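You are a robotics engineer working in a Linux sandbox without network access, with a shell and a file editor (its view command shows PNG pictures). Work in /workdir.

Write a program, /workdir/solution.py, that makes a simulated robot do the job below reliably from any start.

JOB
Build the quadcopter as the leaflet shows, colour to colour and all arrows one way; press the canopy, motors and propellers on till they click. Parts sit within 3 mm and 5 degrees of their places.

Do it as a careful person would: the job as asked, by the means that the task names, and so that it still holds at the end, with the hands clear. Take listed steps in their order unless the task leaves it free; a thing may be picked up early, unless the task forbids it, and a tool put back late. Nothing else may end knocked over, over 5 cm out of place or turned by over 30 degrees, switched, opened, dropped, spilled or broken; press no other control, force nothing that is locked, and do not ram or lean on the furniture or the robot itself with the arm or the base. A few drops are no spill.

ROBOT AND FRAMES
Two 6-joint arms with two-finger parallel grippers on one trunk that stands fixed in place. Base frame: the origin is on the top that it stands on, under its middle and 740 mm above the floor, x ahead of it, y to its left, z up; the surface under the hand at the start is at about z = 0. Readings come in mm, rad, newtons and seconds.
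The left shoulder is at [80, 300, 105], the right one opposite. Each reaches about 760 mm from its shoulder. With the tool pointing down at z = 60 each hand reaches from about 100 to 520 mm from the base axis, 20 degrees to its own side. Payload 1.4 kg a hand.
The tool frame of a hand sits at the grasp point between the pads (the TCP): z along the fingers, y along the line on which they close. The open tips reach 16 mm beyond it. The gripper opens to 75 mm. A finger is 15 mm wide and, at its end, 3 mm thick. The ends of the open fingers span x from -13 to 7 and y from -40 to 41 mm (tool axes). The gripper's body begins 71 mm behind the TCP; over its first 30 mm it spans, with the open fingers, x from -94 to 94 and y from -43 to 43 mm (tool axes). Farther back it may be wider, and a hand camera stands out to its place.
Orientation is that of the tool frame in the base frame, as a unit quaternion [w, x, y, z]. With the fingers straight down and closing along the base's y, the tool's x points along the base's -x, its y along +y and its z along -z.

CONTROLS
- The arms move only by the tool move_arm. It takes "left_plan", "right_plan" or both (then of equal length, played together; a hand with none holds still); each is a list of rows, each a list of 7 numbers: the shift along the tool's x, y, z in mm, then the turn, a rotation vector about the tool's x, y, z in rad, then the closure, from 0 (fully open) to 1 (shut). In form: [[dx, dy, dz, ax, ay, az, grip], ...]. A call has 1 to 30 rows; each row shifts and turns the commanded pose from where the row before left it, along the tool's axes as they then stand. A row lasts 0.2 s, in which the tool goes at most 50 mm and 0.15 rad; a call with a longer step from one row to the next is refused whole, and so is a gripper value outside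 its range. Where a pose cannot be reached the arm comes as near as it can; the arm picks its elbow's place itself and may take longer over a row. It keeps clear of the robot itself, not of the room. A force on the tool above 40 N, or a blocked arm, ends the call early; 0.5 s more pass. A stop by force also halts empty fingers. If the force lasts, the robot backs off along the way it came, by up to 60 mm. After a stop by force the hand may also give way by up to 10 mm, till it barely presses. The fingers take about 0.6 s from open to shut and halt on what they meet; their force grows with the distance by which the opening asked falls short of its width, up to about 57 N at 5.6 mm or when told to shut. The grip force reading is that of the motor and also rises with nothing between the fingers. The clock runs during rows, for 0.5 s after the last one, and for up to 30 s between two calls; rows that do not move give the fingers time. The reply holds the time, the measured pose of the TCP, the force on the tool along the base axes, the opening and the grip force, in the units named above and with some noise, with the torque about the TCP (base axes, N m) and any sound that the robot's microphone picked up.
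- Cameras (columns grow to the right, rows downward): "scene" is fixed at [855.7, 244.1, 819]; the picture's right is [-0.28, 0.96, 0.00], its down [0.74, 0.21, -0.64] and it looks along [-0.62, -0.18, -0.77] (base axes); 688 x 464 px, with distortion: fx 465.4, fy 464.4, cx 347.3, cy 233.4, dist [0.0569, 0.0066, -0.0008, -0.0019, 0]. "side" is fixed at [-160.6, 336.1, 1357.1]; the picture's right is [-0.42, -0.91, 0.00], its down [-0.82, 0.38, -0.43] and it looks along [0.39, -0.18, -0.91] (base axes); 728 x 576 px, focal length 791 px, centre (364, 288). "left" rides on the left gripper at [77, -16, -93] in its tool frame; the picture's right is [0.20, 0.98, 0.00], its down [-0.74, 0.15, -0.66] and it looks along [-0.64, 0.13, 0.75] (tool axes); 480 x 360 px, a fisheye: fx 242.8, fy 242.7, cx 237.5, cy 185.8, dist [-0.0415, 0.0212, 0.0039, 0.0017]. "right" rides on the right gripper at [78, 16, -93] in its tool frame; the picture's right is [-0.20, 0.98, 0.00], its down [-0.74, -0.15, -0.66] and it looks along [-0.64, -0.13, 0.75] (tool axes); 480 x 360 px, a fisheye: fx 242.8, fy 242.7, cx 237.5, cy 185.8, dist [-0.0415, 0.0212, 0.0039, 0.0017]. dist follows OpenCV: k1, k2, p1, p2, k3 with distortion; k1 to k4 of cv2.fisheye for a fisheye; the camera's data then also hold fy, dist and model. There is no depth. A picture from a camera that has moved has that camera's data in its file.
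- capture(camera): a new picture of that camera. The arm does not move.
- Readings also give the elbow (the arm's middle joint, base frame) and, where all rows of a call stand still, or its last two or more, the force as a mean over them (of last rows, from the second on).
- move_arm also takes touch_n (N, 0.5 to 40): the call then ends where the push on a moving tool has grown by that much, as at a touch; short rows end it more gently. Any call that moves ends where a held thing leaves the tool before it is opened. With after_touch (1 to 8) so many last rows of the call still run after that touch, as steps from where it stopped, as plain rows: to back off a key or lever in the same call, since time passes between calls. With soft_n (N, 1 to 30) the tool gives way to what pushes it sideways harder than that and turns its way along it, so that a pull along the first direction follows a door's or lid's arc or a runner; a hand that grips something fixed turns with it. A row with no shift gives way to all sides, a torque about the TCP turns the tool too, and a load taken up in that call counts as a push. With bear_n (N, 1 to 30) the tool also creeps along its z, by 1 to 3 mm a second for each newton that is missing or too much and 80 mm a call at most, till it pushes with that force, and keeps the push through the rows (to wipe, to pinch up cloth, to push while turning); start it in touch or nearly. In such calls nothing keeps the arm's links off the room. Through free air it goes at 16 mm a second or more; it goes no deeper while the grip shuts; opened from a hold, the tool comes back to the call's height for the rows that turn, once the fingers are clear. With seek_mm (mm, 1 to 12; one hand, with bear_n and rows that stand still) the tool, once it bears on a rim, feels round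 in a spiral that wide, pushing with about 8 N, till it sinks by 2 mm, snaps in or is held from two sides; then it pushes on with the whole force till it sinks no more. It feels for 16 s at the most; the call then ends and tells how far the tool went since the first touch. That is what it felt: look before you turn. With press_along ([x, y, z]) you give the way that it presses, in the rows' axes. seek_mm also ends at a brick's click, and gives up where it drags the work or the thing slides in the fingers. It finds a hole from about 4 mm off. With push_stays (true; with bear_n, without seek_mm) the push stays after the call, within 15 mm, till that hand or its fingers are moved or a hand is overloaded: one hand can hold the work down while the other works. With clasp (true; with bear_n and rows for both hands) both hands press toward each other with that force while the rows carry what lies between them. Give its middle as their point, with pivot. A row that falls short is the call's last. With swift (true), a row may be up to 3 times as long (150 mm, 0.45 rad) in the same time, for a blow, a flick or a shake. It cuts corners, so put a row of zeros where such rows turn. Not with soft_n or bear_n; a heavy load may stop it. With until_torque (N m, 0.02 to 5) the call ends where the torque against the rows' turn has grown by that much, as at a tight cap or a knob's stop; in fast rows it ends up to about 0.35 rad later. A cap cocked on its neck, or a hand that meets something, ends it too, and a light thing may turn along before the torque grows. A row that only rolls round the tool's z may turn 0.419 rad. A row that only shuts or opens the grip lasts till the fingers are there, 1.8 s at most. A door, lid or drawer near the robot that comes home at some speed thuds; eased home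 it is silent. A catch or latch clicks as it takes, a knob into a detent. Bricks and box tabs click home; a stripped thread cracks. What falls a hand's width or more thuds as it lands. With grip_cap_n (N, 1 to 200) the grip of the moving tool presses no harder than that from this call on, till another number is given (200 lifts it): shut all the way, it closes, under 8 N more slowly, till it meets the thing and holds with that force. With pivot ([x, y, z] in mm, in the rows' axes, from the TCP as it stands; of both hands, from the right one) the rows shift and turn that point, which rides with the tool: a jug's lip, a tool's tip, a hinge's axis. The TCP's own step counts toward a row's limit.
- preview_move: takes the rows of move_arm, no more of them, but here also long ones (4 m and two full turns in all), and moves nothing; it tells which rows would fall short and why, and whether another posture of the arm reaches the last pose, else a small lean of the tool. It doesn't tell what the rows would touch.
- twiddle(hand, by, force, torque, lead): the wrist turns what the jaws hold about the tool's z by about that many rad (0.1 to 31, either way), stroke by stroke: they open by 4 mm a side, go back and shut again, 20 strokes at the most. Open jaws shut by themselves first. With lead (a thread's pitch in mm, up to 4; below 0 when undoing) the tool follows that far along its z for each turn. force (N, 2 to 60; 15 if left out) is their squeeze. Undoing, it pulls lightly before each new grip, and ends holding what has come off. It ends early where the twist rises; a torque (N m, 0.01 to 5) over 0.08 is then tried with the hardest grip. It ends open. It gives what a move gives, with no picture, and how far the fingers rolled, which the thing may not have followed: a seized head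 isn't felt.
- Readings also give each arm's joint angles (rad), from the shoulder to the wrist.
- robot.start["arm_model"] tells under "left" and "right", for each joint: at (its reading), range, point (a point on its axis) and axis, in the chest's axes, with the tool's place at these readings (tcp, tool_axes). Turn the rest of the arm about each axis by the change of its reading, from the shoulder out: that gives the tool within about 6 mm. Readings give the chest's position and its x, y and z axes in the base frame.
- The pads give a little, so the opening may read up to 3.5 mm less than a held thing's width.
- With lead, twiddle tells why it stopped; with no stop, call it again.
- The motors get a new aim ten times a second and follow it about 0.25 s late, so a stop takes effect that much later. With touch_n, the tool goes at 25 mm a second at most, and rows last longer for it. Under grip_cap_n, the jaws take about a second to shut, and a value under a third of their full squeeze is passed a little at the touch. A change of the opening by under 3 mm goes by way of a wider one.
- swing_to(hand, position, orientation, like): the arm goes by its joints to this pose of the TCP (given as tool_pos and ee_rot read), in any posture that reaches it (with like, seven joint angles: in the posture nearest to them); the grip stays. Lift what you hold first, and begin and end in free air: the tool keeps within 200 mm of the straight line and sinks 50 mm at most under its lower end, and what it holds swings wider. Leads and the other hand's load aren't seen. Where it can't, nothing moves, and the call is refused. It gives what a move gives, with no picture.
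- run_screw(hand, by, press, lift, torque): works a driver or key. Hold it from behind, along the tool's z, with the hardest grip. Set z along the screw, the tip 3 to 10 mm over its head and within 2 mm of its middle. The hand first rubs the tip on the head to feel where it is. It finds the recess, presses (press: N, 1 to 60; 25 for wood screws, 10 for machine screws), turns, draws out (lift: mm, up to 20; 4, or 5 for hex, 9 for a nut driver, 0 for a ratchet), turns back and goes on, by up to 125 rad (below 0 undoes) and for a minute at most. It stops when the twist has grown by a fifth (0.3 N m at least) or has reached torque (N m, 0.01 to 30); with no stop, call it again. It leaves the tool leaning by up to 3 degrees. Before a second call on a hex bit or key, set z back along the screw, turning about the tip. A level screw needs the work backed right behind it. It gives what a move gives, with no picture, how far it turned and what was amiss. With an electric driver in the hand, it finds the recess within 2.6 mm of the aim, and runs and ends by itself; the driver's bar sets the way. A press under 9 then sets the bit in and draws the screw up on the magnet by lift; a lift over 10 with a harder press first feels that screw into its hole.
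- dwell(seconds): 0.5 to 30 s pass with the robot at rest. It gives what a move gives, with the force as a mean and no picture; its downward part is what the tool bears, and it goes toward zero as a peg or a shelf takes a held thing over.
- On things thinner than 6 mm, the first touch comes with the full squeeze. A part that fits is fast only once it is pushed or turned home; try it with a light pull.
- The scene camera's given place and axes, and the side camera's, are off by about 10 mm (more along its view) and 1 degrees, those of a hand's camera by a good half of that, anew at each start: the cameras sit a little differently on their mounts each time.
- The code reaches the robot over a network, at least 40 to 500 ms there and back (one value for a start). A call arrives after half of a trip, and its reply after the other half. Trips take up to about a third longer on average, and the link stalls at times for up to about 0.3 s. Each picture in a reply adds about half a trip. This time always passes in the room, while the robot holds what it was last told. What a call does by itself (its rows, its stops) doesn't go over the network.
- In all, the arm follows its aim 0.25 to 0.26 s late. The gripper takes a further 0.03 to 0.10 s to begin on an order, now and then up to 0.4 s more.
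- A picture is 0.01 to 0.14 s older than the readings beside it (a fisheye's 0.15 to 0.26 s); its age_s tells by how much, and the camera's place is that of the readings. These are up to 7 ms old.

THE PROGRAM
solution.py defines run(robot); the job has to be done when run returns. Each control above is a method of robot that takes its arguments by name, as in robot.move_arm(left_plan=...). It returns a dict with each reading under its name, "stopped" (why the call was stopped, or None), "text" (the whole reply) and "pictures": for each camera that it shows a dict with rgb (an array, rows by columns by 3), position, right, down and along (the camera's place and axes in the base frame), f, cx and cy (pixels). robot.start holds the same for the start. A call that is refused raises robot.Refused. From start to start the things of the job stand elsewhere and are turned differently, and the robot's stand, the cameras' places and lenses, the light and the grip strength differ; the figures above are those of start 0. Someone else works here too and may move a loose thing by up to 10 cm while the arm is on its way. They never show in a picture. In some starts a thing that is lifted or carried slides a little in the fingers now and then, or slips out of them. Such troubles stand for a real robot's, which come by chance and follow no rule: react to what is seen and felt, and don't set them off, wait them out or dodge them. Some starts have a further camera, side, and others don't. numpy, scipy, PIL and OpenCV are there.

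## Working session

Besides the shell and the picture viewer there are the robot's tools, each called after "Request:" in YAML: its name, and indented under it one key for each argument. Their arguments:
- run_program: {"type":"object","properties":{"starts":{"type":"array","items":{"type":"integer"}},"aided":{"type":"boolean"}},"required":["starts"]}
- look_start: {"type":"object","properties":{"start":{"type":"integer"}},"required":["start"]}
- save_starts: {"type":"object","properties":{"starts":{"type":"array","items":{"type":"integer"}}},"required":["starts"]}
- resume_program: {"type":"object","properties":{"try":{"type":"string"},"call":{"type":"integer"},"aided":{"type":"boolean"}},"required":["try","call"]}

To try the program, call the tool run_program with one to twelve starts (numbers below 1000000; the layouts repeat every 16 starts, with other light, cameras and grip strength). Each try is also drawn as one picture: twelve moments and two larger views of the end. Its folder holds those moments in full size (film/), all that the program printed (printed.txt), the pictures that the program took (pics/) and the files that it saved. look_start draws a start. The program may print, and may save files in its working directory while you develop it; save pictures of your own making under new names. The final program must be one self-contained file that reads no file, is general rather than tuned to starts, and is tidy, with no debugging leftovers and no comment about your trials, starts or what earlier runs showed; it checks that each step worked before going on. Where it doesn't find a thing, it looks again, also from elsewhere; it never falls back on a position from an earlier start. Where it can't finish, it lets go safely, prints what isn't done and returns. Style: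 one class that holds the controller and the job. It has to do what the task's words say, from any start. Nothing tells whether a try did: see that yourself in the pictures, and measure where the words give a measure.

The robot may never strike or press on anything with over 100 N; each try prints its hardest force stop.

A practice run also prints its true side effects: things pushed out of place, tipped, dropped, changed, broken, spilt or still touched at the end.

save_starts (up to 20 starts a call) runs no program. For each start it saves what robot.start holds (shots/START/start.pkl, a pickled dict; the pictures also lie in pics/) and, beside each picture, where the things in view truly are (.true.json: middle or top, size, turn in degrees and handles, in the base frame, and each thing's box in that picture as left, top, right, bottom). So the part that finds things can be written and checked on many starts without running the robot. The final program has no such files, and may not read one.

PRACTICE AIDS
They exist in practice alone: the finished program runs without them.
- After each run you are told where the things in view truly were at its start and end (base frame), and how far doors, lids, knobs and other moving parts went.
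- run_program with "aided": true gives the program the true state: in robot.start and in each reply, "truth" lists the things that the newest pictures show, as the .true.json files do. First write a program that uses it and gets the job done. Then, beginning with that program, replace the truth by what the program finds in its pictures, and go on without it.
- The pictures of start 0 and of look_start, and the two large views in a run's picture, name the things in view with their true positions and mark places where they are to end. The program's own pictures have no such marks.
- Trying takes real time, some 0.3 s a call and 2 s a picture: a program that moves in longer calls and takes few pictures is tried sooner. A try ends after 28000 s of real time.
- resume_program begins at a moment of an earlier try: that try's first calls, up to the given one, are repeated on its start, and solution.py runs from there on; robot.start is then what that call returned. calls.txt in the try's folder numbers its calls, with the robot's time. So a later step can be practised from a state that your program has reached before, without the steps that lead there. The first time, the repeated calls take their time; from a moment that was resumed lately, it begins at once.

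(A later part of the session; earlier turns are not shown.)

```bash
cd /workdir; cat src/a_geom.py src/b_models.py
```

```text
"""Builds the quadcopter kit with two soft arms and their hand cameras.

Each part is a small model of convex solids whose colour edges are fitted to the pictures.
One Kalman filter holds the places of the parts together with the errors of both arms, so
every picture also calibrates the arm that took it. Lengths are in mm, angles in rad.
"""
from contextlib import suppress
from functools import lru_cache
from itertools import combinations, product
from types import SimpleNamespace as Record

import cv2
import numpy as np
from numpy.linalg import inv, norm, solve
from scipy.spatial import ConvexHull
from scipy.spatial.transform import Rotation

# ---------------------------------------------------------------------------- poses

DOWN = np.diag([-1.0, 1.0, -1.0, 1.0])


def pose(place=(0, 0, 0), turn=(0, 0, 0)):
    """The 4x4 pose with this origin and this rotation vector."""
    result = np.eye(4)
    result[:3, :3] = cv2.Rodrigues(np.array(turn, float))[0]
    result[:3, 3] = place
    return result


def yawed(angle, place=(0, 0, 0)):
    return pose(place, (0, 0, angle))


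def raised(start, height):
    return pose((0, 0, height)) @ start


def from_axes(axes, place):
    return pose(place, Rotation.from_matrix(np.array(axes).T).as_rotvec())


def nudged(start, step):
    """A pose shifted by step[:3] and turned about its own origin by step[3:]."""
    result = pose(turn=step[3:]) @ start
    result[:3, 3] = start[:3, 3] + step[:3]
    return result


def gap(goal, start):
    """The step (or steps, for stacks of poses) that nudges start onto goal."""
    shift = goal[..., :3, 3] - start[..., :3, 3]
    turn = Rotation.from_matrix((goal[..., :3, :3] @ start[..., :3, :3].swapaxes(-1, -2)).reshape(-1, 3, 3))
    return np.concatenate([shift, turn.as_rotvec().reshape(shift.shape)], -1)


def apply(where, points):
    return points @ where[..., :3, :3].swapaxes(-1, -2) + where[..., None, :3, 3]


def tilt_of(where):
    return np.arccos(np.clip(where[..., 2, 2], -1, 1))


def unit(vectors):
    return vectors / (norm(vectors, axis=-1, keepdims=True) + 1e-12)


def ramp(value, low, high):
    return np.clip((value - low) / (high - low), 0, 1)


def spread(*sigmas):
    return np.diag(np.square(sigmas, dtype=float))


# ---------------------------------------------------------------------------- the kit

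PAINTS = ["plain", "red", "green", "yellow", "blue", "purple", "dark", "white"]
DARK = PAINTS.index("dark")
CUPS = {"red": (-62, -62), "green": (62, -62), "yellow": (-62, 62), "blue": (62, 62)}
SIDES = (1, -1)
BLADE = 19  # how far out a propeller's blade is as wide as its hub
FLIP = pose((0, 0, 22), (np.pi, 0, 0))  # turns a propeller onto its head and leaves its blades in place


def ring(radius, z, x=0, y=0, count=16):
    angles = np.arange(count) * 2 * np.pi / count
    radius *= 1 + (np.pi / count) ** 2 / 3
    return [(x + radius * np.cos(a), y + radius * np.sin(a), z) for a in angles]


def rod(radius, low, high, x=0, y=0, count=16):
    return ring(radius, low, x, y, count) + ring(radius, high, x, y, count)


def prism(corners, *heights):
    return [(x, y, z) for z in heights for x, y in corners]


def oblong(half_x, half_y, radius=0, x=0, y=0):
    return [(x + i * (half_x - radius + radius * np.cos(a)), y + j * (half_y - radius + radius * np.sin(a)))
            for i in SIDES for j in SIDES for a in np.linspace(0, np.pi / 2, 4 if radius else 1)]


def arrow(tip, neck, tail, head, stem, z, paint):
    return [(prism([(0, tip), (head, neck), (-head, neck)], z, z + .1), paint),
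            (prism([(i * stem, y) for i in SIDES for y in (neck - .5, tail)], z, z + .1), paint)]


def make_shape(solids):
    """Edges and faces of a list of (corners, paint); a 'shaded' paint is a darker patch."""
    ends, normals, owner, planes = [], [], [], []
    for index, (corners, _) in enumerate(solids):
        hull = ConvexHull(corners)
        faces = hull.equations
        for (face, corner), other in np.ndenumerate(hull.neighbors):
            if other > face and faces[face, :3] @ faces[other, :3] < .99999:
                ends.append(hull.points[np.delete(hull.simplices[face], corner)])
                normals.append(faces[[face, other], :3])
                owner.append(index)
        planes.append(np.unique(faces.round(5), axis=0))
    return Record(solids=solids, ends=np.array(ends), normals=np.array(normals), owner=np.array(owner),
                  corners=np.vstack([corners for corners, _ in solids]),
                  planes=np.vstack(planes).astype(np.float32),
                  first=np.cumsum([0] + [len(p) for p in planes[:-1]]),
                  paint=np.array([PAINTS.index(paint.split()[-1]) for _, paint in solids] + [0]),
                  shade=np.array([paint.startswith("shaded") for _, paint in solids] + [0]))


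def frame_solids():
    """All parts stand on their z = 0, and their arrows point along -y."""
    solids = [(prism(oblong(30, 40, 8), 11, 16), "dark"), (prism(oblong(17, 25), 16, 20), "dark"),
              (prism([(15.1, -39), (-15.1, -39), (9, -62), (-9, -62)], 11, 16), "dark")]
    for colour, (x, y) in CUPS.items():
        i, j = np.sign([x, y])
        boom = [(i * (d + k * 4.63), j * (d - k * 4.63)) for d in (20, 55) for k in SIDES]
        solids += [(prism(boom, 11, 15.9), "dark"),
                   (rod(12.05, 11, 24.1, x, y, 20), colour),
                   (rod(9.1, 24.1, 24.15, x, y, 20), "shaded " + colour),
                   (rod(3.3, 16, 36, i * 18.5, j * 28, 10), "yellow"),
                   (rod(1.8, 36, 41.5, i * 18.5, j * 28, 8), "plain")]
    return solids + arrow(-59, -49, -41, 7.8, 2.7, 16, "white")


def battery_solids():
    def block(half_x, half_y, top):
        section = (half_x - 2, 18.3 - top), (half_x, 2), (half_x, top - 2), (half_x - 2, top)
        return [(i * x, j * half_y, z) for i in SIDES for j in SIDES for x, z in section]
    return [(block(14.1, 22, 18.15), "plain"), (block(14.2, 11.25, 18.25), "purple")]


def board_solids():
    solids = [(prism(oblong(23.6, 33.2, 4.1), 0, 2.2), "green"), (prism(oblong(10, 10, y=8), 2.2, 14), "plain")]
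    solids += [(prism(oblong(3.1, 5.8, x=i * 18, y=-.5), 2.2, 2.6), "dark") for i in SIDES]
    solids += [(rod(4, 2.2, 2.25, i * 18.5, j * 28.1, 12), "plain") for i in SIDES for j in SIDES]
    return solids + arrow(-29.2, -17, -7.2, 9.4, 3.3, 2.2, "white")


def canopy_solids():
    shell = (prism(oblong(27.5, 36.9, 7), 0, 35) + prism(oblong(25.6, 34.9, 5), 42)
             + prism(oblong(20.8, 30, 2.2), 45))
    window, vents = prism(oblong(15, 1, y=-36.1), 17.5, 30.6), prism(oblong(27.7, 14.1, y=5.1), 12.2, 29.8)
    return [(shell, "white"), (window, "dark"), (vents, "dark")] + arrow(-17.6, 1.65, 16.9, 14.7, 5.25, 45, "yellow")


def motor_solids(colour):
    return [(rod(8.2, 0, 22.1) + ring(7.3, 23.6), "plain"), (rod(8.3, 10.6, 22.1), colour),
            (rod(6.47, 23.6, 23.65), "dark"), (rod(3.44, 23.6, 23.7, count=12), "plain"),
            (rod(1.8, 23.6, 30, count=8), "plain")]


def blade_pitch(cup):
    return .31 * np.sign(np.prod(cup))


def propeller_solids(colour):
    pitch = blade_pitch(CUPS[colour])
    widths = (3.8, 2.1), (11, 4.8), (19, 6.3), (26, 5.9), (32, 4.1), (36, 1.6)
    blade = np.array([(x, k * w, 11 + k * w * pitch + z) for x, w in widths for k in SIDES for z in (-.25, .25)])
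    hub = rod(6.3, 0, 14.6, count=12) + ring(4.4, 16.3, count=12)
    bore = rod(2.3, -.05, 0, count=10)
    return [(hub, colour), (bore, "shaded " + colour), (blade, colour), (blade * [-1, -1, 1], colour)]


@lru_cache(maxsize=None)
def finger_shape(opening):
    """Both fingers in the tool frame, from sections (z, back x, inner y, outer y, back's outer y)."""
    sections = [[(6.4, y, z), (6.4, outer, z), (back, y, z), (back, thin, z)] for z, back, y, outer, thin in (
        (16, -5.5, -.2, 2.9, 2), (-10.1, -28.5, .6, 7.5, 4.6), (-53, -67.2, 3.5, 25.5, 11.5),
        (-61.2, -82, 3.5, 25.4, 11.5))]
    return make_shape([((np.array(a + b) + [0, opening / 2, 0]) * [1, side, 1], "dark")
                       for side in SIDES for a, b in zip(sections, sections[1:])])


def cast(shape, where, origin, directions):
    """For each ray, the distance to the shape and the solid that it meets (-1: none)."""
    start = ((origin - where[:3, 3]) @ where[:3, :3]).astype(np.float32)
    slope = shape.planes[:, :3] @ (directions @ where[:3, :3]).astype(np.float32).T + np.float32(1e-9)
    along = -(shape.planes[:, :3] @ start + shape.planes[:, 3])[:, None] / slope
    enter = np.maximum.reduceat(np.where(slope < 0, along, -1e6), shape.first)
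    leave = np.minimum.reduceat(np.where(slope > 0, along, 1e6), shape.first)
    enter[(enter > leave) | (enter < 0)] = 1e6
    return enter.min(0), np.where(enter.min(0) < 1e6, enter.argmin(0), -1)


def distance_to(shape, points, most):
    """About how far each point, in the shape's frame, lies outside it; farther than most counts as most."""
    distance = np.full(points.shape[:-1], float(most))
    near = ((points > shape.corners.min(0) - most) & (points < shape.corners.max(0) + most)).all(-1)
    distance[near] = np.min([(points[near] @ planes[:, :3].T + planes[:, 3]).max(1)
                             for planes in np.split(shape.planes, shape.first[1:])], 0)
    return distance
```

```bash
cd /workdir; cat src/e_job.py
```

```text
# ---------------------------------------------------------------------------- the job

ANY_TURN = np.radians(np.arange(0, 360, 15))
NO_TURN, HALF_TURNS, QUARTER_TURNS = ANY_TURN[:1], ANY_TURN[::12], ANY_TURN[::6]
FORCES = (2, 3.5, 5, 7, 10)  # of a press, in newtons
# For each kind of part:
#   level, span  height and least and greatest length of the patch of colour that gives it away
#   facings      turns that it may have against the length of that patch
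#   rock         how far it may be tilted where it stands
#   radius       of a round part, which may also lie on its side
#   grips, at    turns of the hand round it, and the place of the finger tips on it
#   width        between the fingers
#   alike        turns that leave it as good as before
#   entry, seat  its height over the frame's feet where it first meets its place, and when home
#   forces       with which it is pressed while still in the hand
#   presses      for a part that has yet to click: heights of the finger tips on it, each with the width
#                held (0: shut fingers on its top); a propeller's second one is on the motor under it
KINDS = {
    "frame": dict(rock=.002),
    "battery": dict(level=15, span=(20, 50), facings=QUARTER_TURNS[:2], rock=.01, radius=0,
                    grips=HALF_TURNS + np.pi / 2, at=(0, 0, 9), width=28, alike=HALF_TURNS,
                    entry=22, seat=16, forces=FORCES[:1], presses=[]),
    "board": dict(level=6, span=(45, 95), facings=QUARTER_TURNS, rock=.12, radius=0,
                  grips=QUARTER_TURNS, at=(0, 8, 4.5), width=21, alike=NO_TURN,
                  entry=42, seat=36, forces=FORCES[:1], presses=[]),
    "canopy": dict(level=45, span=(20, 48), facings=ANY_TURN[::2], rock=.01, radius=0,
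                   grips=HALF_TURNS + np.pi / 2, at=(0, 0, 20), width=55, alike=NO_TURN,
                   entry=40, seat=16, forces=FORCES, presses=[(45, 0)]),
    "motor": dict(level=16, span=(7, 38), facings=NO_TURN, rock=.01, radius=8.3,
                  grips=ANY_TURN, at=(0, 0, 15.3), width=16.5, alike=ANY_TURN,
                  entry=24, seat=16, forces=FORCES, presses=[(15.3, 16.5)]),
    "propeller": dict(level=11, span=(22, 95), facings=NO_TURN, rock=.06, radius=6.3,
                      grips=HALF_TURNS, at=(0, 0, 5), width=12.5, alike=ANY_TURN,
                      entry=46, seat=38, forces=(), presses=[(16.3, 0), (-7, 16.5)]),
}
LEANS = np.radians([-30, -20, -10, 0, 10, 20, 30])  # of the hand about the line on which it closes
CANTS = np.radians([0, -12, 12, -24, 24])  # across that line: the part turns along as the fingers close
TWISTS = np.radians(np.arange(-45, 46, 15))  # round a propeller's hub: the fingers turn its blades into line
SAFE_HEIGHT = 78  # of the lowest point of hand and load on the way
# Stations of a hand: the arm's turn toward the middle, reach, height, outward lean and outward roll (degrees).
# The arms don't swing outward, where other people's things stand; a rolled hand looks that way instead.
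FIRST_VIEWS = [(-6, 300, 150, 15, 25), (22, 300, 150, 15, 0), (58, 300, 150, 15, 0), (85, 170, 140, 0, 0),
               (50, 170, 140, 0, -45), (20, 170, 140, 0, 0), (0, 170, 140, 0, 70)]
FURTHER_VIEWS = [(turn, *station, roll) for roll in (0, 80, -80) for station, turns in (
    ((320, 170, 32), (-4, 20, 44)), ((260, 150, 8), (66, 36, 4)), ((160, 140, 0), (0, 35, 70))) for turn in turns]
PARK = (-10, 190, 130, 0, 0)
CELL = 5
TABLE = np.moveaxis(np.mgrid[90:460:CELL, -400:401:CELL, :1][..., 0], 0, -1)  # where a part may be put down
DETOUR = 20  # the cost of putting a part down to take it anew


def make_thing(kind, paint, solids, place=(0, 0)):
    """A part or the frame; while an arm is its holder, local is its pose in the tool frame.

    Eyes are the places from which it has been seen, and merit is its best score from there.
    """
    return Record(name=f"{paint} {kind}" if any(place) else kind, kind=kind, paint=paint, shape=make_shape(solids),
                  place=place, pose=None, lost=True, eyes=[], merit=0, handled=False, holder=None, local=None,
                  doubt=None, **KINDS[kind])


def certain(thing):
    """A second view tells a thing on the table from its drawing on the leaflet."""
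    return not thing.lost and norm(np.ptp(thing.eyes, axis=0)) > 50


def grasp(tips, turn, lean):
    return yawed(turn, tips) @ pose(turn=(0, -lean, 0)) @ DOWN @ pose((0, 0, -16))


def standing_grasps(part, turns):
    """Tool poses on a standing part, by turn round it and by lean."""
    return np.array([[raised(grasp(part.at, turn, lean), 6 * abs(np.sin(lean))) for lean in LEANS] for turn in turns])


def fallen_grasps(part):
    """Tool poses on a fallen part, and the width held; one on its side has its y up."""
    y_up = pose(turn=(-np.pi / 2, 0, 0))
    if part.kind == "motor":
        return y_up @ [grasp((0, -10, -3), side * np.pi / 2, side * lean) for side in SIDES for lean in (0, .6)], 16.5
    if tilt_of(part.pose) > 2.4:
        return FLIP @ [grasp((0, 0, 12.7), turn, 0) for turn in HALF_TURNS], part.width
    blades = [pose((side * BLADE, 0, 11), (side * blade_pitch(part.place), 0, 0)) @ y_up for side in SIDES]
    return np.array([blade @ grasp((0, 0, -3), turn, lean) for blade in blades for turn in HALF_TURNS for lean in LEANS]), 2


class QuadcopterBuilder:
    """Finds the parts, and mounts them one by one in the leaflet's order."""

    def __init__(self, robot):
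        self.robot = robot
        self.arms = [make_arm(name, robot.start) for name in ("left", "right")]
        self.frame = make_thing("frame", "dark", frame_solids())
        self.parts = [make_thing("battery", "purple", battery_solids()), make_thing("board", "green", board_solids()),
                      make_thing("canopy", "yellow", canopy_solids())]
        for kind, solids in (("motor", motor_solids), ("propeller", propeller_solids)):
            self.parts += [make_thing(kind, colour, solids(colour), cup) for colour, cup in CUPS.items()]
        sizes = [ERRORS] * len(self.arms) + [6] * len(self.things)
        for owner, end, size in zip(self.arms + self.things, np.cumsum(sizes), sizes):
            owner.slots = np.arange(end - size, end)
        self.doubt = spread(*ERROR_SIGMA, *ERROR_SIGMA, *[0] * 6 * len(self.things))
        self.topmost = {}  # for each place on the frame, the last part mounted there
        self.bare = np.zeros(TABLE.shape[:2], bool)
        self.unseen_views = [(arm, self.station(arm, *view)) for arm in self.arms for view in FIRST_VIEWS]
        self.working, self.heard, self.failed = self.arms[0], "", []
        self.read(robot.start)
        for arm in self.arms:
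            self.aim_at_rest(arm)
            self.find_camera(arm, robot.start["pictures"][arm.name])

    # ------------------------------------------------------------------------ estimates

    @property
    def things(self):
        """The frame with all that is mounted on it, and the parts that are still to go."""
        return [self.frame] + self.parts

    def tool(self, arm, change=0):
        return true_tool(arm, arm.angles, arm.aim - arm.bias - arm.angles, change)[0]

    def where(self, thing):
        return self.tool(thing.holder) @ thing.local if thing.holder else thing.pose

    def seat(self, part, turn=0):
        return self.frame.pose @ yawed(turn, (*part.place, part.seat))

    def mounting(self, part):
        """A placed part's pose on the frame; one that clicks goes exactly into its seat."""
        local = part.local if self.topmost.get(part.place) is part else inv(self.frame.pose) @ part.pose
        turn = np.arctan2(local[1, 0], local[0, 0]) if part.radius else 0
        return yawed(turn, (*part.place, part.seat)) if part.presses else local

    def clicked(self):
        """Whether the present part has snapped in, and all that has popped loose meanwhile has done so again."""
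        return self.heard.count("snap") > self.heard.count("pop")

    def others(self, skipped):
        return [(thing.shape, self.where(thing)) for thing in self.things
                if thing.pose is not None and thing is not skipped]

    def forget(self, slots, keep, fresh):
        self.doubt[slots] *= keep
        self.doubt[:, slots] *= keep
        self.doubt[np.ix_(slots, slots)] += fresh

    def read(self, reply):
        """Takes in a reply's readings; the tool's place is given more finely than the angles."""
        self.heard += reply.get("heard") or ""
        for arm in self.arms:
            angles = np.array(reply[arm.name + "_joint angles"])[JOINTS]
            tool, axes, points = linkage(arm, angles)
            levers = np.cross(axes, tool[:3, 3] - points)
            angles += (reply[arm.name + "_tool_pos"] - tool[:3, 3]) @ np.linalg.pinv(levers)
            keep = np.exp(-norm(angles - arm.angles) / .5)
            arm.errors[-6:] *= keep
            self.forget(arm.slots[-6:], keep, (1 - keep ** 2) * spread(*ERROR_SIGMA[-6:]))
            arm.angles, arm.opening = angles, reply[arm.name + "_gripper_width"]

    def expectation(self, view, thing, where, fresh=None):
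        """How a thing's pose, as this view shows it, hangs on the filter's state, and its doubt."""
        slope = np.zeros((6, len(self.doubt)))
        lever = where[:3, 3] - self.tool(view.arm)[:3, 3]
        slope[:, view.arm.slots] = -np.c_[view.slope[:, :3] + np.cross(view.slope[:, 3:], lever), view.slope[:, 3:]].T
        slope[:, thing.slots] = np.eye(6) * (fresh is None)
        doubt = slope @ self.doubt @ slope.T + spread(.25, .25, .4, .004, .004, .004)
        return slope, doubt if fresh is None else doubt + fresh

    def fuse(self, view, thing, found):
        slope, doubt = self.expectation(view, thing, thing.pose)
        gain = self.doubt @ slope.T @ inv(doubt)
        change = gain @ gap(found.pose, thing.pose)
        self.doubt -= .99 * gain @ (doubt - found.doubt) @ gain.T
        self.doubt = (self.doubt + self.doubt.T) / 2
        for arm in self.arms:
            arm.errors += change[arm.slots]
        for other in self.things:
            if other.pose is not None:
                other.pose = nudged(other.pose, change[other.slots])
        view.camera = self.tool(view.arm) @ view.arm.camera
        view.seen.add(thing.name)
        thing.eyes.append(view.camera[:3, 3])
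        thing.lost, thing.merit = False, max(thing.merit, found.score)

    # ------------------------------------------------------------------------ looking

    def find_camera(self, arm, picture):
        """Finds the camera's true place on the hand from its picture of the open fingers."""
        given = from_axes([picture[axis] for axis in ("right", "down", "along")], picture["position"])
        view = make_view(picture, inv(linkage(arm, arm.angles)[0]) @ given)
        found = fit(view, finger_shape(round(arm.opening)), pose(), spread(8, 8, 8, .012, .012, .012), search=30,
                    reaches=(12, 8, 5, 3, 2), depths=range(-20, 21, 5), step=4)
        if found.score > arm.camera_score:
            arm.camera, arm.camera_score = inv(found.pose) @ view.camera, found.score

    def take_view(self, arm):
        picture = self.robot.capture(camera=arm.name)["pictures"][arm.name]
        if arm.camera_score < .6 and arm.opening > 72:
            self.find_camera(arm, picture)
        tool = self.tool(arm)
        view = make_view(picture, tool @ arm.camera)
        view.arm, view.seen, view.patches = arm, set(), {}
        view.clear &= ~silhouette(view, finger_shape(round(arm.opening)), tool)
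        view.slope = gap(np.array([self.tool(arm, change) for change in 1e-5 * np.eye(ERRORS)]), tool) * 1e5
        return view

    def look(self, arm):
        """Takes a picture and brings all that it shows up to date; returns the names of the things seen."""
        view = self.take_view(arm)
        if arm.load:
            self.track_load(view, arm.load)
        for thing in self.things:
            if thing.pose is not None and not thing.holder:
                self.track(view, thing)
        for thing in self.things:
            if not (thing.holder or thing.name in view.seen or certain(thing) and thing.merit > .8):
                self.detect(view, thing)
        if not arm.load:
            self.map_table(view)
        return view.seen

    def track(self, view, thing):
        """Looks for a thing where it is thought to be, and checks which way round or up it is."""
        distance = norm(thing.pose[:3, 3] - view.camera[:3, 3])
        corners = project(view, apply(thing.pose, thing.shape.corners))
        if distance > 400 or view.clear[cells(view, corners)].mean() < .15:
            return
        doubt = self.expectation(view, thing, thing.pose)[1]
        search = int(np.clip(3 * view.focal[0] / distance * np.sqrt(doubt.diagonal()[:3].max()), 4, 30))
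        on_side = abs(thing.pose[2, 2]) < .5
        priors = [thing.pose]
        if thing.kind in ("board", "canopy"):
            priors.append(thing.pose @ yawed(np.pi))
        elif thing.kind == "propeller" and distance < 220 and thing.pose[2, 3] < 25:
            priors.append(thing.pose @ FLIP @ yawed(np.pi * on_side))
        fits = [fit(view, thing.shape, prior, doubt, self.others(thing), search, (min(search, 8), 3, 2))
                for prior in priors]
        found = fits[0]
        if fits[-1].score > max(found.score + .03, .6) and found.shown > .6:
            thing.pose, found = priors[-1], fits[-1]
            self.forget(thing.slots, 1, spread(3, 3, 3, .05, .05, .05))
        score, shown = (.35 if on_side else .5, .3) if certain(thing) else (.5, .6)
        if found.score > score and (found.shown > shown or found.size > 60):
            self.fuse(view, thing, found)
        elif found.shown > .6 and (distance < 260 or not certain(thing)):
            thing.lost = True

    def track_load(self, view, part):
        """Finds how a part sits between the fingers; it may have slid."""
        in_hand = Record(**{**vars(view), "camera": view.arm.camera})
        fingers = [(finger_shape(round(view.arm.opening)), pose())]
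        stayed = fit(in_hand, part.shape, part.local, part.doubt, fingers, 4)
        slid = fit(in_hand, part.shape, part.local, part.doubt + spread(3, .3, 3, .02, .15, .02), fingers, 20,
                   (8, 5, 3, 2))
        found = slid if slid.score > stayed.score + .08 else stayed
        if found.score > .35:
            part.local, part.doubt = found.pose, found.doubt + spread(.1, .1, .1, .004, .004, .004)
            view.seen.add(part.name)

    def map_table(self, view):
        """Notes which cells of the table show no edge."""
        light = np.log(cv2.GaussianBlur(view.rgb, (0, 0), 1) + 20)
        smooth = cv2.morphologyEx(light, cv2.MORPH_GRADIENT, np.ones((5, 5))).max(2) < .2
        at = cells(view, project(view, TABLE))
        clear = cv2.erode(view.clear.astype(np.uint8), np.ones((7, 7))) > 0
        shown = clear[at] & (norm(TABLE - view.camera[:3, 3], axis=2) < 1.5 * view.camera[2, 3])
        self.bare[shown] = smooth[at][shown]

    def spots(self, view, paint, level, span):
        """Middle and direction of each unexplained patch of a paint that has this length at this height."""
        key = paint, len(view.seen)
        if key not in view.patches:
            free = view.clear.copy()
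            for thing in self.things:
                if thing.name in view.seen and (thing is not self.frame or not self.parts[0].handled):
                    free &= ~silhouette(view, thing.shape, self.where(thing))
            view.patches[key] = patches(view, paint, free)
        for pixels in view.patches[key]:
            middle, size, angle = cv2.minAreaRect(on_level(view, pixels, level)[:, :2].astype(np.float32))
            within_reach = min(norm(middle - arm.points[0, :2]) for arm in self.arms) < 620
            if span[0] < max(size) < span[1] and within_reach and norm([*middle, level] - view.camera[:3, 3]) < 420:
                yield np.array(middle), np.radians(angle + 90 * (size[1] > size[0]))

    def frame_guesses(self, view):
        """Poses of the frame that would explain two patches of colour as two of its corners."""
        levels = dict.fromkeys(CUPS.values(), 22) | {place: top.seat + top.level for place, top in self.topmost.items()}
        corners = [(complex(*cup), complex(*middle)) for colour, cup in CUPS.items()
                   for middle, _ in self.spots(view, colour, levels[cup], (14, 2 * levels[cup]))]
        for (one, one_at), (two, two_at) in combinations(corners, 2):
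            if one != two and .85 < abs((two_at - one_at) / (two - one)) < 1.15:
                turn = (two_at - one_at) / (two - one)
                middle = one_at - turn * one
                yield yawed(np.angle(turn), (middle.real, middle.imag, 0)), .2, self.frame.rock, 0

    def part_guesses(self, view, part):
        """Poses of a part that would explain a patch, each with its doubts in height and tilt and a handicap."""
        for middle, angle in self.spots(view, part.paint, part.level + 2, part.span):
            for turn in part.facings:
                yield yawed(angle + turn, (*middle, 2)), 2.5 + 20 * part.rock, part.rock + .08 * part.handled, 0
        if part.kind == "propeller" or part.radius and part.lost and not self.unseen_views:
            lying = pose((0, 0, part.radius), (np.pi / 2, 0, 0)) @ pose((0, 0, -part.level))
            for middle, angle in self.spots(view, part.paint, part.radius + 2, part.span):
                for turn in HALF_TURNS if part.kind == "propeller" else ANY_TURN[::3]:
                    yield yawed(angle + turn, (*middle, 2)) @ lying, 2.5, .05, .04
        if part.handled:
            for middle, angle in self.spots(view, part.paint, part.level + part.seat, part.span):
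                if norm(middle - self.frame.pose[:2, 3]) < 100:
                    for turn in part.facings:
                        yield yawed(angle + turn, (*middle, part.seat + 3)), 8, .15, .04

    def detect(self, view, thing):
        """Looks for a thing all over a picture."""
        best, needed, others = None, .55 if thing.lost else thing.merit + .1 * certain(thing), self.others(thing)
        guesses = self.frame_guesses(view) if thing is self.frame else self.part_guesses(view, thing)
        for guess, height, rock, handicap in guesses:
            fresh = spread(20, 20, height, rock, rock, .3)
            doubt = self.expectation(view, thing, guess, fresh)[1]
            found = fit(view, thing.shape, guess, doubt, others, 10, (8, 5, 3, 2))
            if found.score - handicap > needed and found.shown > .6:
                best, needed = (guess, fresh, found), found.score - handicap
        if best:
            (thing.pose, fresh, found), thing.eyes, thing.merit = best, [], 0
            self.forget(thing.slots, 0, fresh)
            self.fuse(view, thing, found)
```

```bash
cd /workdir; cat src/c_vision.py
```

```text
# ---------------------------------------------------------------------------- pictures


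def make_view(picture, camera):
    """A hand camera's picture, taken from the pose camera, with one map for each paint."""
    rgb = picture["rgb"].astype(np.float32)
    r, g, b = cv2.split(cv2.GaussianBlur(rgb, (0, 0), .6) + 6)
    maps = np.stack([0 * r, ramp(1 - np.maximum(g, b) / r, .22, .5), ramp(1 - np.maximum(r, b) / g, .02, .25),
                     ramp(1 - b / np.minimum(r, g), .1, .62) * ramp(g / r, .42, .52) * ramp(r / g, .8, .9),
                     ramp(1 - np.maximum(r, g) / b, .1, .32) * ramp(g / r, .88, .98),
                     ramp(1 - g / np.minimum(r, b), .03, .2) * ramp(b / r, .95, 1.1),
                     -1.6 * np.log(np.maximum(np.maximum(r, g), b)), 1.6 * np.log(b)])
    height, width = r.shape
    y, x = np.mgrid[:height, :width]
    clear = np.hypot(x - picture["cx"], y - picture["cy"]) < 1.12 * picture["f"]
    clear &= (x > 1) & (x < width - 2) & (y > 1) & (y < .8 * height)
    return Record(camera=camera, rgb=rgb, maps=maps, clear=clear, lens=np.array(picture["dist"], float),
                  focal=np.array([picture["f"], picture["fy"]]), centre=np.array([picture["cx"], picture["cy"]]))


def project(view, points):
    local = (points - view.camera[:3, 3]) @ view.camera[:3, :3]
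    radius = np.hypot(local[..., 0], local[..., 1]) + 1e-9
    angle = np.minimum(np.arctan2(radius, local[..., 2]), 1.6)
    bent = angle * np.polyval([*view.lens[::-1], 1], angle ** 2)
    return local[..., :2] * (bent / radius)[..., None] * view.focal + view.centre


def rays(view, pixels):
    bent = ((pixels - view.centre) / view.focal).reshape(-1, 1, 2)
    flat = cv2.fisheye.undistortPoints(bent, np.eye(3), view.lens)[:, 0]
    return unit(np.c_[flat, np.ones(len(flat))]) @ view.camera[:3, :3].T


def on_level(view, pixels, z):
    """Where the rays through these pixels meet the height z."""
    ways, eye = rays(view, pixels), view.camera[:3, 3]
    return eye + ways * ((z - eye[2]) / np.minimum(ways[:, 2], -1e-3))[:, None]


def cells(view, pixels):
    index = np.clip(np.rint(pixels).astype(int), 0, np.array(view.clear.shape[::-1]) - 1)
    return index[..., 1], index[..., 0]


def silhouette(view, shape, where, grow=3):
    ends = apply(where, shape.ends)
    pixels = project(view, np.linspace(ends[:, 0], ends[:, 1], 4, axis=1)).round().astype(np.int32)
    mask = np.zeros(view.clear.shape, np.uint8)
    for solid in range(len(shape.first)):
        cv2.fillConvexPoly(mask, cv2.convexHull(pixels[shape.owner == solid].reshape(-1, 2)), 1)
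    return cv2.dilate(mask, cv2.getStructuringElement(cv2.MORPH_ELLIPSE, (2 * grow + 1,) * 2)) > 0


def outline(view, shape, where, others=(), step=2):
    """Points on the shape's visible edges between two paints; others (shape, pose) may hide them."""
    eye = view.camera[:3, 3]
    start, end = apply(where, shape.ends).swapaxes(0, 1)
    facing = np.einsum("efk,ek->ef", shape.normals @ where[:3, :3].T, eye - start) > 0
    sharp = shape.normals.prod(1).sum(1) < .75
    edge = np.flatnonzero((facing[:, 0] != facing[:, 1]) | (facing.all(1) & sharp))
    length = np.minimum(norm(project(view, start[edge]) - project(view, end[edge]), axis=1), 300)
    count = np.maximum(np.rint(length / step), 1).astype(int)
    share = np.concatenate([(np.arange(n) + .5) / n for n in count])
    weight, edge = np.repeat(length / count / 2, count), np.repeat(edge, count)
    points = start[edge] + share[:, None] * (end - start)[edge]
    pixels = project(view, points)
    normal = unit(project(view, points + .01 * (end - start)[edge]) - pixels)[:, ::-1] * [1, -1]

    ways = rays(view, np.vstack([pixels, pixels - .8 * normal, pixels + .8 * normal]))
    depth, solid = (x.reshape(3, -1) for x in cast(shape, where, eye, ways))
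    paint, shade = shape.paint[solid[1:]], shape.shade[solid[1:]]
    paint = np.where(paint[0] == paint[1], DARK * shade, paint)
    distance = norm(points - eye, axis=1) - 1.5
    keep = (paint[0] != paint[1]) & (solid[1:] == shape.owner[edge]).any(0) & (depth[0] > distance) & (weight > .1)
    whole = weight[keep].sum() + 1e-9
    keep &= view.clear[cells(view, pixels)]
    for other, there in others:
        index = np.flatnonzero(keep)
        far, hit = (x.reshape(3, -1) for x in cast(other, there, eye, ways[np.tile(keep, 3)]))
        paint[:, index] = np.where(far[1:] < depth[1:, index], other.paint[hit[1:]], paint[:, index])
        depth[:, index] = np.minimum(far, depth[:, index])
    keep &= (paint[0] != paint[1]) & (depth[0] > distance)
    return Record(points=points[keep], pixels=pixels[keep], normal=normal[keep], paint=paint[:, keep],
                  weight=weight[keep], shown=weight[keep].sum() / whole)


def contrast(view, edges, pixels):
    """How well each edge point's two paints show on either side of each of its trial pixels."""
    one, two = cells(view, pixels - 1.5 * edges.normal[:, None]), cells(view, pixels + 1.5 * edges.normal[:, None])
    paint = edges.paint[:, :, None]
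    change = np.clip(view.maps[(paint, *one)] - view.maps[(paint, *two)], -1, 1)
    trust = np.where(paint == 0, 0, np.where(paint < DARK, 1, .25))
    return (change[0] * trust[0] - change[1] * trust[1]) / trust.sum(0) * (view.clear[one] & view.clear[two])


def best_shift(view, edges, reach, depths):
    """The edge points' pixels, slid and scaled as a whole to where they match best."""
    line = np.arange(-reach, reach + .1, 2)
    shifts = np.array(list(product(line, line)))
    ray = unit(edges.points.mean(0) - view.camera[:3, 3])
    scaled = [project(view, edges.points + depth * ray) for depth in depths]
    scores = np.array([edges.weight @ contrast(view, edges, pixels[:, None] + shifts) for pixels in scaled])
    depth, shift = np.unravel_index(np.argmax(scores * (1 - .1 * (shifts ** 2).sum(1) / reach ** 2)), scores.shape)
    return scaled[depth] + shifts[shift]


def match(view, edges, pixels, reach):
    """The nearest fitting picture edge across each edge point, and how sure it is (0 to 1)."""
    steps = np.arange(-reach - 1, reach + 1.1, .5)
    normal = edges.normal[:, None]
    line = pixels[:, None] + steps[:, None] * normal
    colour = np.mean([cv2.remap(view.rgb, (line + side * normal[..., ::-1] * [1, -1]).astype(np.float32), None,
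                                cv2.INTER_CUBIC) for side in (-.7, 0, .7)], 0).clip(0)
    light = colour ** 2.1
    slope = norm(light[:, 3:] - light[:, :-3], axis=2)
    before, here, after = slope[:, :-2], slope[:, 1:-1], slope[:, 2:]
    peak = (here >= before) & (here > after)
    offset = steps[1:-4] + .75 + .25 * peak * (before - after) / np.minimum(before - 2 * here + after, -1e-3)
    found = pixels[:, None] + offset[..., None] * normal
    strength = norm(colour[:, 4:-1] - colour[:, 1:-4], axis=2)
    quality = contrast(view, edges, found) * peak * ramp(strength, 4, 12)
    best = np.arange(len(found)), np.argmax(quality * (1 - .4 * (offset / reach) ** 2) * strength ** .25, 1)
    return found[best], ramp(quality[best], .1, .35)


def fit(view, shape, prior, doubt, others=(), search=0, reaches=(5, 3, 2), depths=(0,), step=2):
    """Fits a shape's pose to a picture; the score is the share of its edges that were found."""
    where, information = prior, inv(doubt)
    for turn, reach in enumerate(reaches):
        edges = outline(view, shape, where, others, step)
        if len(edges.weight) < 10:
            return Record(pose=prior, doubt=doubt, score=0, shown=0, size=0)
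        pixels = best_shift(view, edges, search, depths) if search and not turn else edges.pixels
        found, sure = match(view, edges, pixels, reach)
        local = apply(inv(where), edges.points)
        for count in range(5):
            points = apply(where, local)
            across = (project(view, points + .01 * np.eye(4, 3)[:, None]) * edges.normal).sum(2)
            miss = (found * edges.normal).sum(1) - across[3]
            slope = 100 * (across[:3] - across[3]).T
            slope = np.c_[slope, np.cross(points - where[:3, 3], slope)]
            scale = max(reach / 2 / (count + 1), .5) if turn or count else 1e3
            weight = edges.weight * sure / (1 + (miss / scale) ** 2) ** 2
            total = information + slope.T @ (weight[:, None] * slope)
            where = nudged(where, solve(total, slope.T @ (weight * miss) - information @ gap(where, prior)))
    score = np.average(sure * (np.abs(miss) < 1), weights=edges.weight)
    return Record(pose=where, doubt=inv(total), score=score, shown=edges.shown, size=edges.weight.sum())


def patches(view, paint, free):
    """The pixels of each patch of this paint within the mask free."""
    level = view.maps[PAINTS.index(paint)]
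    ground = cv2.medianBlur((255 * level).astype(np.uint8), 61) / 255
    mask = ((level > np.clip(ground + .28, .45, .85)) & free).astype(np.uint8)
    count, labels = cv2.connectedComponents(cv2.dilate(mask, np.ones((3, 3), np.uint8)))
    labels *= mask
    sizes = np.bincount(labels.ravel(), minlength=count)
    return [np.argwhere(labels == label)[:, ::-1] for label in range(1, count) if sizes[label] >= 8]
```

```bash
cd /workdir; cat src/d_arm.py; wc src/*
```

```text
# ---------------------------------------------------------------------------- arms

JOINTS = [0, 1, 3, 4, 5, 6]
STIFFNESS = np.array([80, 80, 80, 10, 10, 10]) * 1e3  # N mm / rad
TRAIL = np.array([4, 10, 7, 8, 7, 6]) * 1e-3  # how far friction keeps a joint behind its aim
# An arm's errors, row by row: joint offsets, sag per N m, backlash, the pose of its foot,
# the pose of its hand, and a rest that changes with the posture.
ERROR_MEAN = np.array([[0, 0, 0, 0, 0, 0], [0, 1e-3, 0, .01, .01, 0], [-3e-3, -6e-4, -4e-4, -1e-3, -1e-3, -1e-3],
                       [0, 0, 0, 0, -.012, 0], [0, 0, 0, 0, 0, 0], [0, 0, 0, 0, 0, 0]]).ravel()
ERROR_SIGMA = np.array([[.02, .02, .02, .05, .05, .05], [0, 1e-3, 1e-3, 5e-3, 6e-3, 4e-3], [5e-4] * 6,
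                        [7, 5, 2, .004, .006, 0], [.7, .7, .7, .004, .004, .004], [.6, .6, .4, .003, .003, .003]]).ravel()
ERRORS = len(ERROR_MEAN)


def make_arm(name, start):
    model = start["arm_model"][name]
    chest = from_axes(start["chest axes"], start["chest position"])
    zero, limits, points, axes = (np.array(model[key], float)[JOINTS] for key in ("at", "range", "point", "axis"))
    points, axes = apply(chest, points), unit(axes) @ chest[:3, :3].T
    twists = np.zeros((6, 4, 4))
    twists[:, :3, :3] = np.cross(np.eye(3), axes[:, None])
    twists[:, :3, 3] = np.cross(points, axes)
    return Record(name=name, side=np.sign(points[0, 1]), zero=zero, low=limits[:, 0], high=limits[:, 1],
                  points=points, axes=axes, twists=twists, tool=chest @ from_axes(model["tool_axes"], model["tcp"]),
                  errors=ERROR_MEAN.copy(), angles=zero.copy(), trail=TRAIL.copy(), bias=np.zeros(6),
                  aim=None, command=None, goal=None, grip=0.0, opening=75.0, load=None, held_width=0,
                  camera=None, camera_score=-1)


def linkage(arm, angles):
    """The tool's pose as the robot reads it, and the joints' axes and points, for (stacks of) angles."""
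    where, axes, points = np.eye(4), [], []
    for k, twist in enumerate(arm.twists):
        turn = (angles[..., k] - arm.zero[k])[..., None, None]
        where = where @ (np.eye(4) + np.sin(turn) * twist + (1 - np.cos(turn)) * (twist @ twist))
        axes.append(where[..., :3, :3] @ arm.axes[k])
        points.append(where[..., :3, :3] @ arm.points[k] + where[..., :3, 3])
    return where @ arm.tool, np.stack(axes, -2), np.stack(points, -2)


def true_tool(arm, angles, pull=0, change=0):
    """The tool's true pose and its Jacobian; pull is the joints' aim less their angles."""
    offset, sag, backlash, foot, hand, rest = (arm.errors + change).reshape(6, 6)
    tool, axes, points = linkage(arm, angles)
    middles = np.concatenate([(points[..., 1:4, :] + points[..., 2:5, :]) / 2, apply(tool, np.array([[0, 0, -110]]))], -2)
    weights = np.array([11.8, 9.8, 6.9, 7.8]) * (np.arange(6)[:, None] <= [1, 2, 3, 5])
    moment = weights @ middles - weights.sum(1)[:, None] * points
    load = (axes[..., 1] * moment[..., 0] - axes[..., 0] * moment[..., 1]) / 1e3
    tool, axes, points = linkage(arm, angles + offset + sag * load + backlash * np.tanh(pull / .004))
    jacobian = np.concatenate([np.cross(axes, tool[..., None, :3, 3] - points), axes], -1).swapaxes(-1, -2)
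    stand = pose(arm.points[0] + foot[:3], foot[3:]) @ pose(-arm.points[0])
    return stand @ tool @ pose(*(hand + rest).reshape(2, 3)), jacobian


def joint_angles(arm, goals, angles=None, margin=.03):
    """Angles for (stacks of) true tool poses, and by how much each falls short; place goes before turn."""
    if angles is None:
        x, y = np.moveaxis(goals[..., :2, 3] - arm.points[0, :2], -1, 0)
        angles = np.multiply.outer(np.arctan2(y, x) * arm.axes[0, 2], np.eye(6)[0]) + [0, .3, 1.6, 1.1, 1.57, 0]
    low, high, scale = arm.low + margin, arm.high - margin, np.array([1, 1, 1, 50, 50, 50])
    for _ in range(24):
        tool, jacobian = true_tool(arm, angles)
        miss, free = gap(goals, tool) * scale, np.ones(angles.shape, bool)
        if np.abs(miss).max() < .02:
            break
        for _ in range(2):
            usable = (jacobian * scale[:, None] * free[..., None, :]).swapaxes(-1, -2)
            step = solve(usable @ usable.swapaxes(-1, -2) + 20 * np.eye(6), usable @ miss[..., None])[..., 0]
            free &= ~((angles <= low) & (step < 0) | (angles >= high) & (step > 0))
        angles = np.clip(angles + step / np.maximum(np.abs(step).max(-1, keepdims=True) / .4, 1), low, high)
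    return angles, norm(miss, axis=-1)


@lru_cache(maxsize=None)
def hand_points(opening, side):
    """Points on the fingers, their rack, the camera and the wrist of the left (1) or right (-1) hand."""
    ends = finger_shape(opening).ends
    fingers = np.unique(np.linspace(ends[:, 0], ends[:, 1], 4).reshape(-1, 3).round(), axis=0)
    rack = list(product(np.linspace(-94, 34, 5), (-43, 0, 43), (-71, -100)))
    camera = list(product((62, 96), (-36 * side, 4 * side), (-76, -112)))
    wrist = list(product((-100, -45, 0), (-40, 40), (-160, -230)))
    return np.vstack([fingers, rack, camera, wrist])


def in_steps(arm, start, end, stride):
    """Joint angles from start to end, in steps that each move the tool by stride at most."""
    tools = linkage(arm, np.linspace(start, end, 9))[0]
    count = 8 * (norm(gap(tools[1:], tools[:-1]).reshape(-1, 2, 3), axis=2) / [stride, .14]).max()
    return np.linspace(start, end, int(count) + 2)[1:]


def closure(opening):
    return float(np.clip(1 - opening / 75, 0, 1))


   76   290  2255 src/a_geom.py
  139   975  7045 src/b_models.py
  161  1174  9152 src/c_vision.py
   95   740  5504 src/d_arm.py
  323  2292 18881 src/e_job.py
  524  3235 27739 src/f_move.py
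 1318  8706 70576 total
```

```bash
cd /workdir/dev; export OMP_NUM_THREADS=1; ./lg 030_start86 150 290 | grep -v "line_up\|settle"
```

```text
150 l put_down LOOK fr78 ba98 bo?15 ca?18 rmo83 gmo?32 bmo67 rpr?80 gpr92 ypr?77 bpr?70
151 l pick>plan>choose>set_fingers [176.6 56.7 95.7] w 37.5 F [0 0 -2] 
== PICK battery left [174.5 58.7 -0.5] tilt 0.7 lean 0 0 q [1.1 0.2 2. 0.9 1.6 0. ]
153 l pick>travel [175.9 58. 95.4] w 37.5 F [0 4 -1] 
155 l pick>confirm LOOK fr79 ba98 bo?8 ca?18 rmo85 bmo66 rpr?71 gpr93 ypr?86 bpr?52
157 l pick>confirm LOOK fr76 ba86 bo?8 ca?18 rmo81 bmo72 rpr?73 gpr94 ypr?90 bpr?86
159 l pick>close_on>set_fingers [174.6 59.2 23.6] w 27.0 F [0 1 3] 
160 l pick>rise [174.6 59.5 102.7] w 26.9 F [0 0 -3] 
161 l pick LOOK fr79 ba68 bo?13 ca?18 rmo82 gmo59 bmo66 rpr?71 gpr94 ypr?59 bpr?58
 local [2.7 0. 27.1] [-0. 1.7 0.2]
163 l travel [397.3 130.9 105.7] w 26.9 F [-6 3 -3] rel [-0.8 -2.1 62.5] tilt 0.3 yaw 0.1
165 l confirm LOOK fr85 ba79 bo?14 ca?28 rmo88 gmo?39 bmo69 rpr?35 ypr?18 bpr?48
 local [2.8 0. 27.1] [-0. 1.9 0.1]
 TRUE [-1.9 -4.1] [75.0, 94.0] tilt 2 yaw 1.0
167 l enter>confirm LOOK fr88 ba79 bo?20 ca?11 rmo90 gmo?39 bmo74 rpr?57 ypr?3 bpr?23
 local [2.7 -0. 27.1] [-0.5 1.9 -0.2]
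 TRUE [-0.9 -4. ] [24.0, 44.0] tilt 2 yaw 1.0
173 l enter [396.4 129.8 50. ] w 26.9 F [-3 1 3] rel [0.2 -0.9 6.8] tilt 1.3 yaw 0.2
174 l enter>lower [397.1 130. 49.8] w 26.9 F [2 -1 7] rel [-0.5 -1.1 6.5] tilt 1.2 yaw 0.2
175 l move [396.1 129.7 53.3] w 26.9 F [0 0 -4] rel [0.5 -0.8 10.1] tilt 1.4 yaw 0.1
!! attempt 1 battery
177 l enter>confirm LOOK fr91 ba80 bo?19 ca?12 rmo89 gmo?35 bmo70 rpr?49 ypr?11 bpr?3
 local [2.7 -0. 27.1] [-0.6 2. -0.2]
 TRUE [0.1 -3. ] [24.0, 44.0] tilt 2 yaw 0.0
181 l enter [395.4 130.2 50.1] w 26.9 F [-4 1 3] rel [0.6 -0.5 6.8] tilt 1.0 yaw 0.1
182 l enter>lower [395.6 129.8 49.9] w 26.9 F [4 -1 8] rel [0.4 -0. 6.6] tilt 1.0 yaw 0.1
183 l move [394.8 130.6 53.3] w 26.9 F [0 0 -3] rel [1.3 -0.9 10. ] tilt 1.0 yaw 0.1
!! attempt 2 battery
185 l enter>confirm LOOK fr88 ba80 bo?18 ca?11 rmo88 gmo?30 bmo73 rpr?60 ypr?3 bpr?4
 local [2.7 -0.1 27.2] [-0.6 1.9 -0.2]
 TRUE [-0.9 -2. ] [24.0, 43.0] tilt 2 yaw 0.0
193 l enter [395.6 128.7 49.9] w 26.9 F [-5 2 1] rel [-0.9 1.1 6.6] tilt 0.6 yaw 0.1
194 l enter>lower [395.5 128.3 49.7] w 26.9 F [3 -1 7] rel [-0.8 1.5 6.4] tilt 0.5 yaw 0.1
195 l move [396.4 128. 54.4] w 26.9 F [0 1 -3] rel [-1.8 1.8 11. ] tilt 0.5 yaw 0.2
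!! attempt 3 battery
197 l enter>confirm LOOK fr90 ba81 bo?15 ca?10 rmo84 gmo?79 bmo74 rpr?51 ypr?10 bpr?5
 local [2.7 -0.1 27.2] [-0.6 2. -0.2]
 TRUE [0.1 -2. ] [23.0, 43.0] tilt 2 yaw 0.0
202 l enter [395.2 130.2 49.5] w 26.9 F [-3 1 1] rel [-0.2 -0.4 6.2] tilt 0.8 yaw 0.1
203 l enter>lower [395.6 130.4 49.4] w 26.9 F [1 0 6] rel [-0.6 -0.6 6. ] tilt 0.7 yaw 0.1
204 l move [397.3 130.6 55.1] w 26.9 F [-1 1 -3] rel [-2.4 -0.9 11.7] tilt 0.6 yaw 0.2
!! attempt 4 battery
206 l enter>confirm LOOK fr91 ba80 bo?14 ca?11 rmo90 gmo?37 bmo69 rpr?54 ypr?7 bpr?34
 local [2.6 -0.1 27.2] [-0.6 1.8 -0.2]
 TRUE [-1. -1.] [23.0, 43.0] tilt 3 yaw 0.0
208 l enter [393.5 130. 49.9] w 26.9 F [-2 1 1] rel [1.7 1. 6.5] tilt 1.2 yaw -0.2
209 l enter>lower [394.1 130.6 49.7] w 26.9 F [2 -1 7] rel [1.1 0.4 6.3] tilt 1.1 yaw -0.0
210 l move [395.5 131. 54. ] w 26.9 F [-3 2 -4] rel [-0.3 -0. 10.6] tilt 1.1 yaw -0.0
!! attempt 5 battery
212 l enter>confirm LOOK fr90 ba79 bo?15 ca?10 rmo88 gmo?80 bmo74 rpr?48 ypr?4 bpr?35
 local [2.6 -0.1 27.2] [-0.6 1.7 -0.1]
 TRUE [-1. -1.] [24.0, 44.0] tilt 3 yaw 0.0
218 l enter [394.4 130.7 49.6] w 26.9 F [-3 1 1] rel [-0.7 1. 6.3] tilt 1.0 yaw -0.1
219 l enter>lower [394.5 130.6 49.5] w 26.9 F [3 -1 6] rel [-0.8 1.1 6.1] tilt 0.9 yaw -0.1
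220 l move [395.2 130.4 54.9] w 26.9 F [0 1 -3] rel [-1.5 1.4 11.5] tilt 1.0 yaw -0.1
!! attempt 6 battery
222 l enter>confirm LOOK fr91 ba78 bo?11 ca?11 rmo85 gmo?35 bmo79 rpr?53 ypr?9 bpr?13
 local [2.6 -0.1 27.3] [-0.6 1.7 -0. ]
 TRUE [0. -1.] [23.0, 43.0] tilt 3 yaw 0.0
225 l enter [393.5 132.5 49.6] w 26.9 F [-2 0 1] rel [0.6 -0.4 6.2] tilt 1.2 yaw -0.2
226 l enter>lower [393.8 132.1 49.2] w 26.9 F [5 -1 8] rel [0.2 -0. 5.8] tilt 1.2 yaw -0.2
227 l move [395.2 130.9 56.2] w 26.9 F [0 1 -2] rel [-1.4 1.2 12.8] tilt 1.1 yaw -0.3
!! put down battery
229 l put_down>travel [251. 160.5 104.1] w 26.9 F [-3 3 -2] 
232 l put_down>lower [251.6 160.7 30.4] w 26.9 F [2 -2 8] 
233 l put_down>lower [251.4 160.8 30.3] w 26.9 F [0 -1 8] 
234 l put_down>press [251.7 160.9 30.7] w 26.9 F [0 -1 1] 
235 l put_down>let_go>set_fingers [251.7 161. 30.7] w 38.9 F [1 -1 0] 
236 l put_down>let_go>draw_off [253. 159.4 57. ] w 38.9 F [-1 0 -3] 
237 l put_down>let_go>draw_off>rise [253.3 158.8 96.6] w 38.9 F [-2 3 -3] 
238 l put_down LOOK fr79 ba100 bo?42 ca68 rmo92 gmo?32 ymo?41 bmo64 gpr91 ypr?62
239 l pick>plan>choose>set_fingers [253.6 159.3 98.1] w 37.5 F [-2 0 -2] 
== PICK battery left [250.4 160.3 -0.2] tilt 0.6 lean 20 20 q [0.7 -0.2 2.4 0.6 1.6 0.1]
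241 l pick>travel [246.4 162.1 97.2] w 37.5 F [2 -2 1] 
243 l pick>confirm LOOK fr74 ba97 bo?10 ca57 rmo90 gmo85 bmo72 rpr?62 gpr92 ypr?75 bpr?68
245 l pick>confirm LOOK fr58 ba?50L bo?9 ca?44 rmo75 bmo76 rpr?36
!! battery: the battery is not where it was last seen
246 l recover>rise [245.8 163.5 97.4] w 37.5 F [0 0 -3] 
248 l recover LOOK fr80 ba98 bo?9 ca57 rmo90 gmo76 bmo69 rpr?67 gpr96 ypr?66 bpr?67
== PICK battery left [250.5 160.3 -0.1] tilt 0.8 lean 0 0 q [0.6 0.1 2.1 0.9 1.6 0.1]
250 l pick>travel [251.9 159.9 94.9] w 37.5 F [-4 2 -2] 
252 l pick>confirm LOOK fr72 ba98 bo?46 ca68 rmo89 ymo73 bmo68 gpr89 ypr?38
254 l pick>confirm LOOK fr?39 ba99 ca54 rmo?80 bmo68 rpr?32
256 l pick>close_on>set_fingers [250.8 159.7 23.9] w 27.2 F [2 0 4] 
257 l pick>rise [252.3 158.5 102.6] w 27.2 F [1 0 -3] 
258 l pick LOOK fr78 ba89 bo?43 ca67 rmo91 ymo72 bmo65 gpr92 ypr?51 bpr?4
 local [0.3 0. 24.1] [-0. -0.3 0. ]
260 l travel [393.6 128.7 103.3] w 27.0 F [-6 2 -2] rel [-0.7 1.3 63.2] tilt 0.9 yaw 179.8
262 l confirm LOOK fr84 ba89 ca58 rmo84 bmo68 rpr?34 ypr?20 bpr?11
 local [0.3 0. 24.1] [-0.1 -0.3 -0. ]
 TRUE [-0.1 2. ] [78.0, 97.0] tilt 1 yaw -180.0
264 l enter>confirm LOOK fr81 ba89 bo?16 ca?16 rmo87 bmo72 rpr?27 bpr?22
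 local [0.2 -0. 24.1] [-0.1 -0.3 -0.1]
 TRUE [1. 1.] [26.0, 45.0] tilt 1 yaw -180.0
269 l enter [391.6 129.2 44. ] w 27.0 F [-1 1 0] rel [1.9 0.6 3.8] tilt 1.1 yaw 179.8
270 l enter>lower [391.4 129.9 40.4] w 27.0 F [3 -2 3] rel [2.1 -0.1 0.2] tilt 1.1 yaw 179.9
271 l press [391.4 131. 40. ] w 27.0 F [0 0 4] rel [2.3 -1.2 -0.1] tilt 1.2 yaw -180.0
272 l press [391.5 130.7 40.6] w 27.0 F [0 0 0] rel [2.1 -1. 0.4] tilt 1.1 yaw 180.0
273 l let_go>set_fingers [391.6 131.2 40.6] w 39.1 F [0 0 0] 
274 l let_go>draw_off [392.7 130.8 64.8] w 39.1 F [0 -1 -3] 
275 l let_go>draw_off>rise [393.2 130.5 94.9] w 39.1 F [-1 0 -4] 
276 l inspect LOOK fr84 ba77 ca?36 rmo82 gmo76 bmo69 rpr?42 ypr?8 bpr96
 TRUE [0. 0.] [16.0, 34.0] tilt 0 yaw -180.0
277 l inspect>look_from>choose>set_fingers [393.9 128.5 95.5] w 75.0 F [1 0 -2] 
280 l inspect>look_from>travel [392.9 133. 94.2] w 75.0 F [-4 2 -2] 
282 l inspect>look_from LOOK fr87 ba89 bo?16 ca?23 rmo92 bmo70 rpr?50 ypr?24
 TRUE [0. 0.] [16.0, 34.0] tilt 0 yaw -180.0
== SITS battery True [0.9 -0.3 -0.6] tilt 0.1 yaw 179.8
283 l pick>plan>choose>set_fingers [393. 131.1 95.1] w 35.0 F [-4 3 -1] 
== PICK board left [368.3 480.4 9.7] tilt 11.7 lean 10 10 q [-0.4 0.3 1.9 0.7 1.8 -0. ]
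285 l pick>travel [358.3 472. 103.2] w 35.0 F [-5 -3 -2] 
287 l pick>confirm LOOK bo77 rpr97
289 l pick>confirm LOOK bo77 rpr92
```

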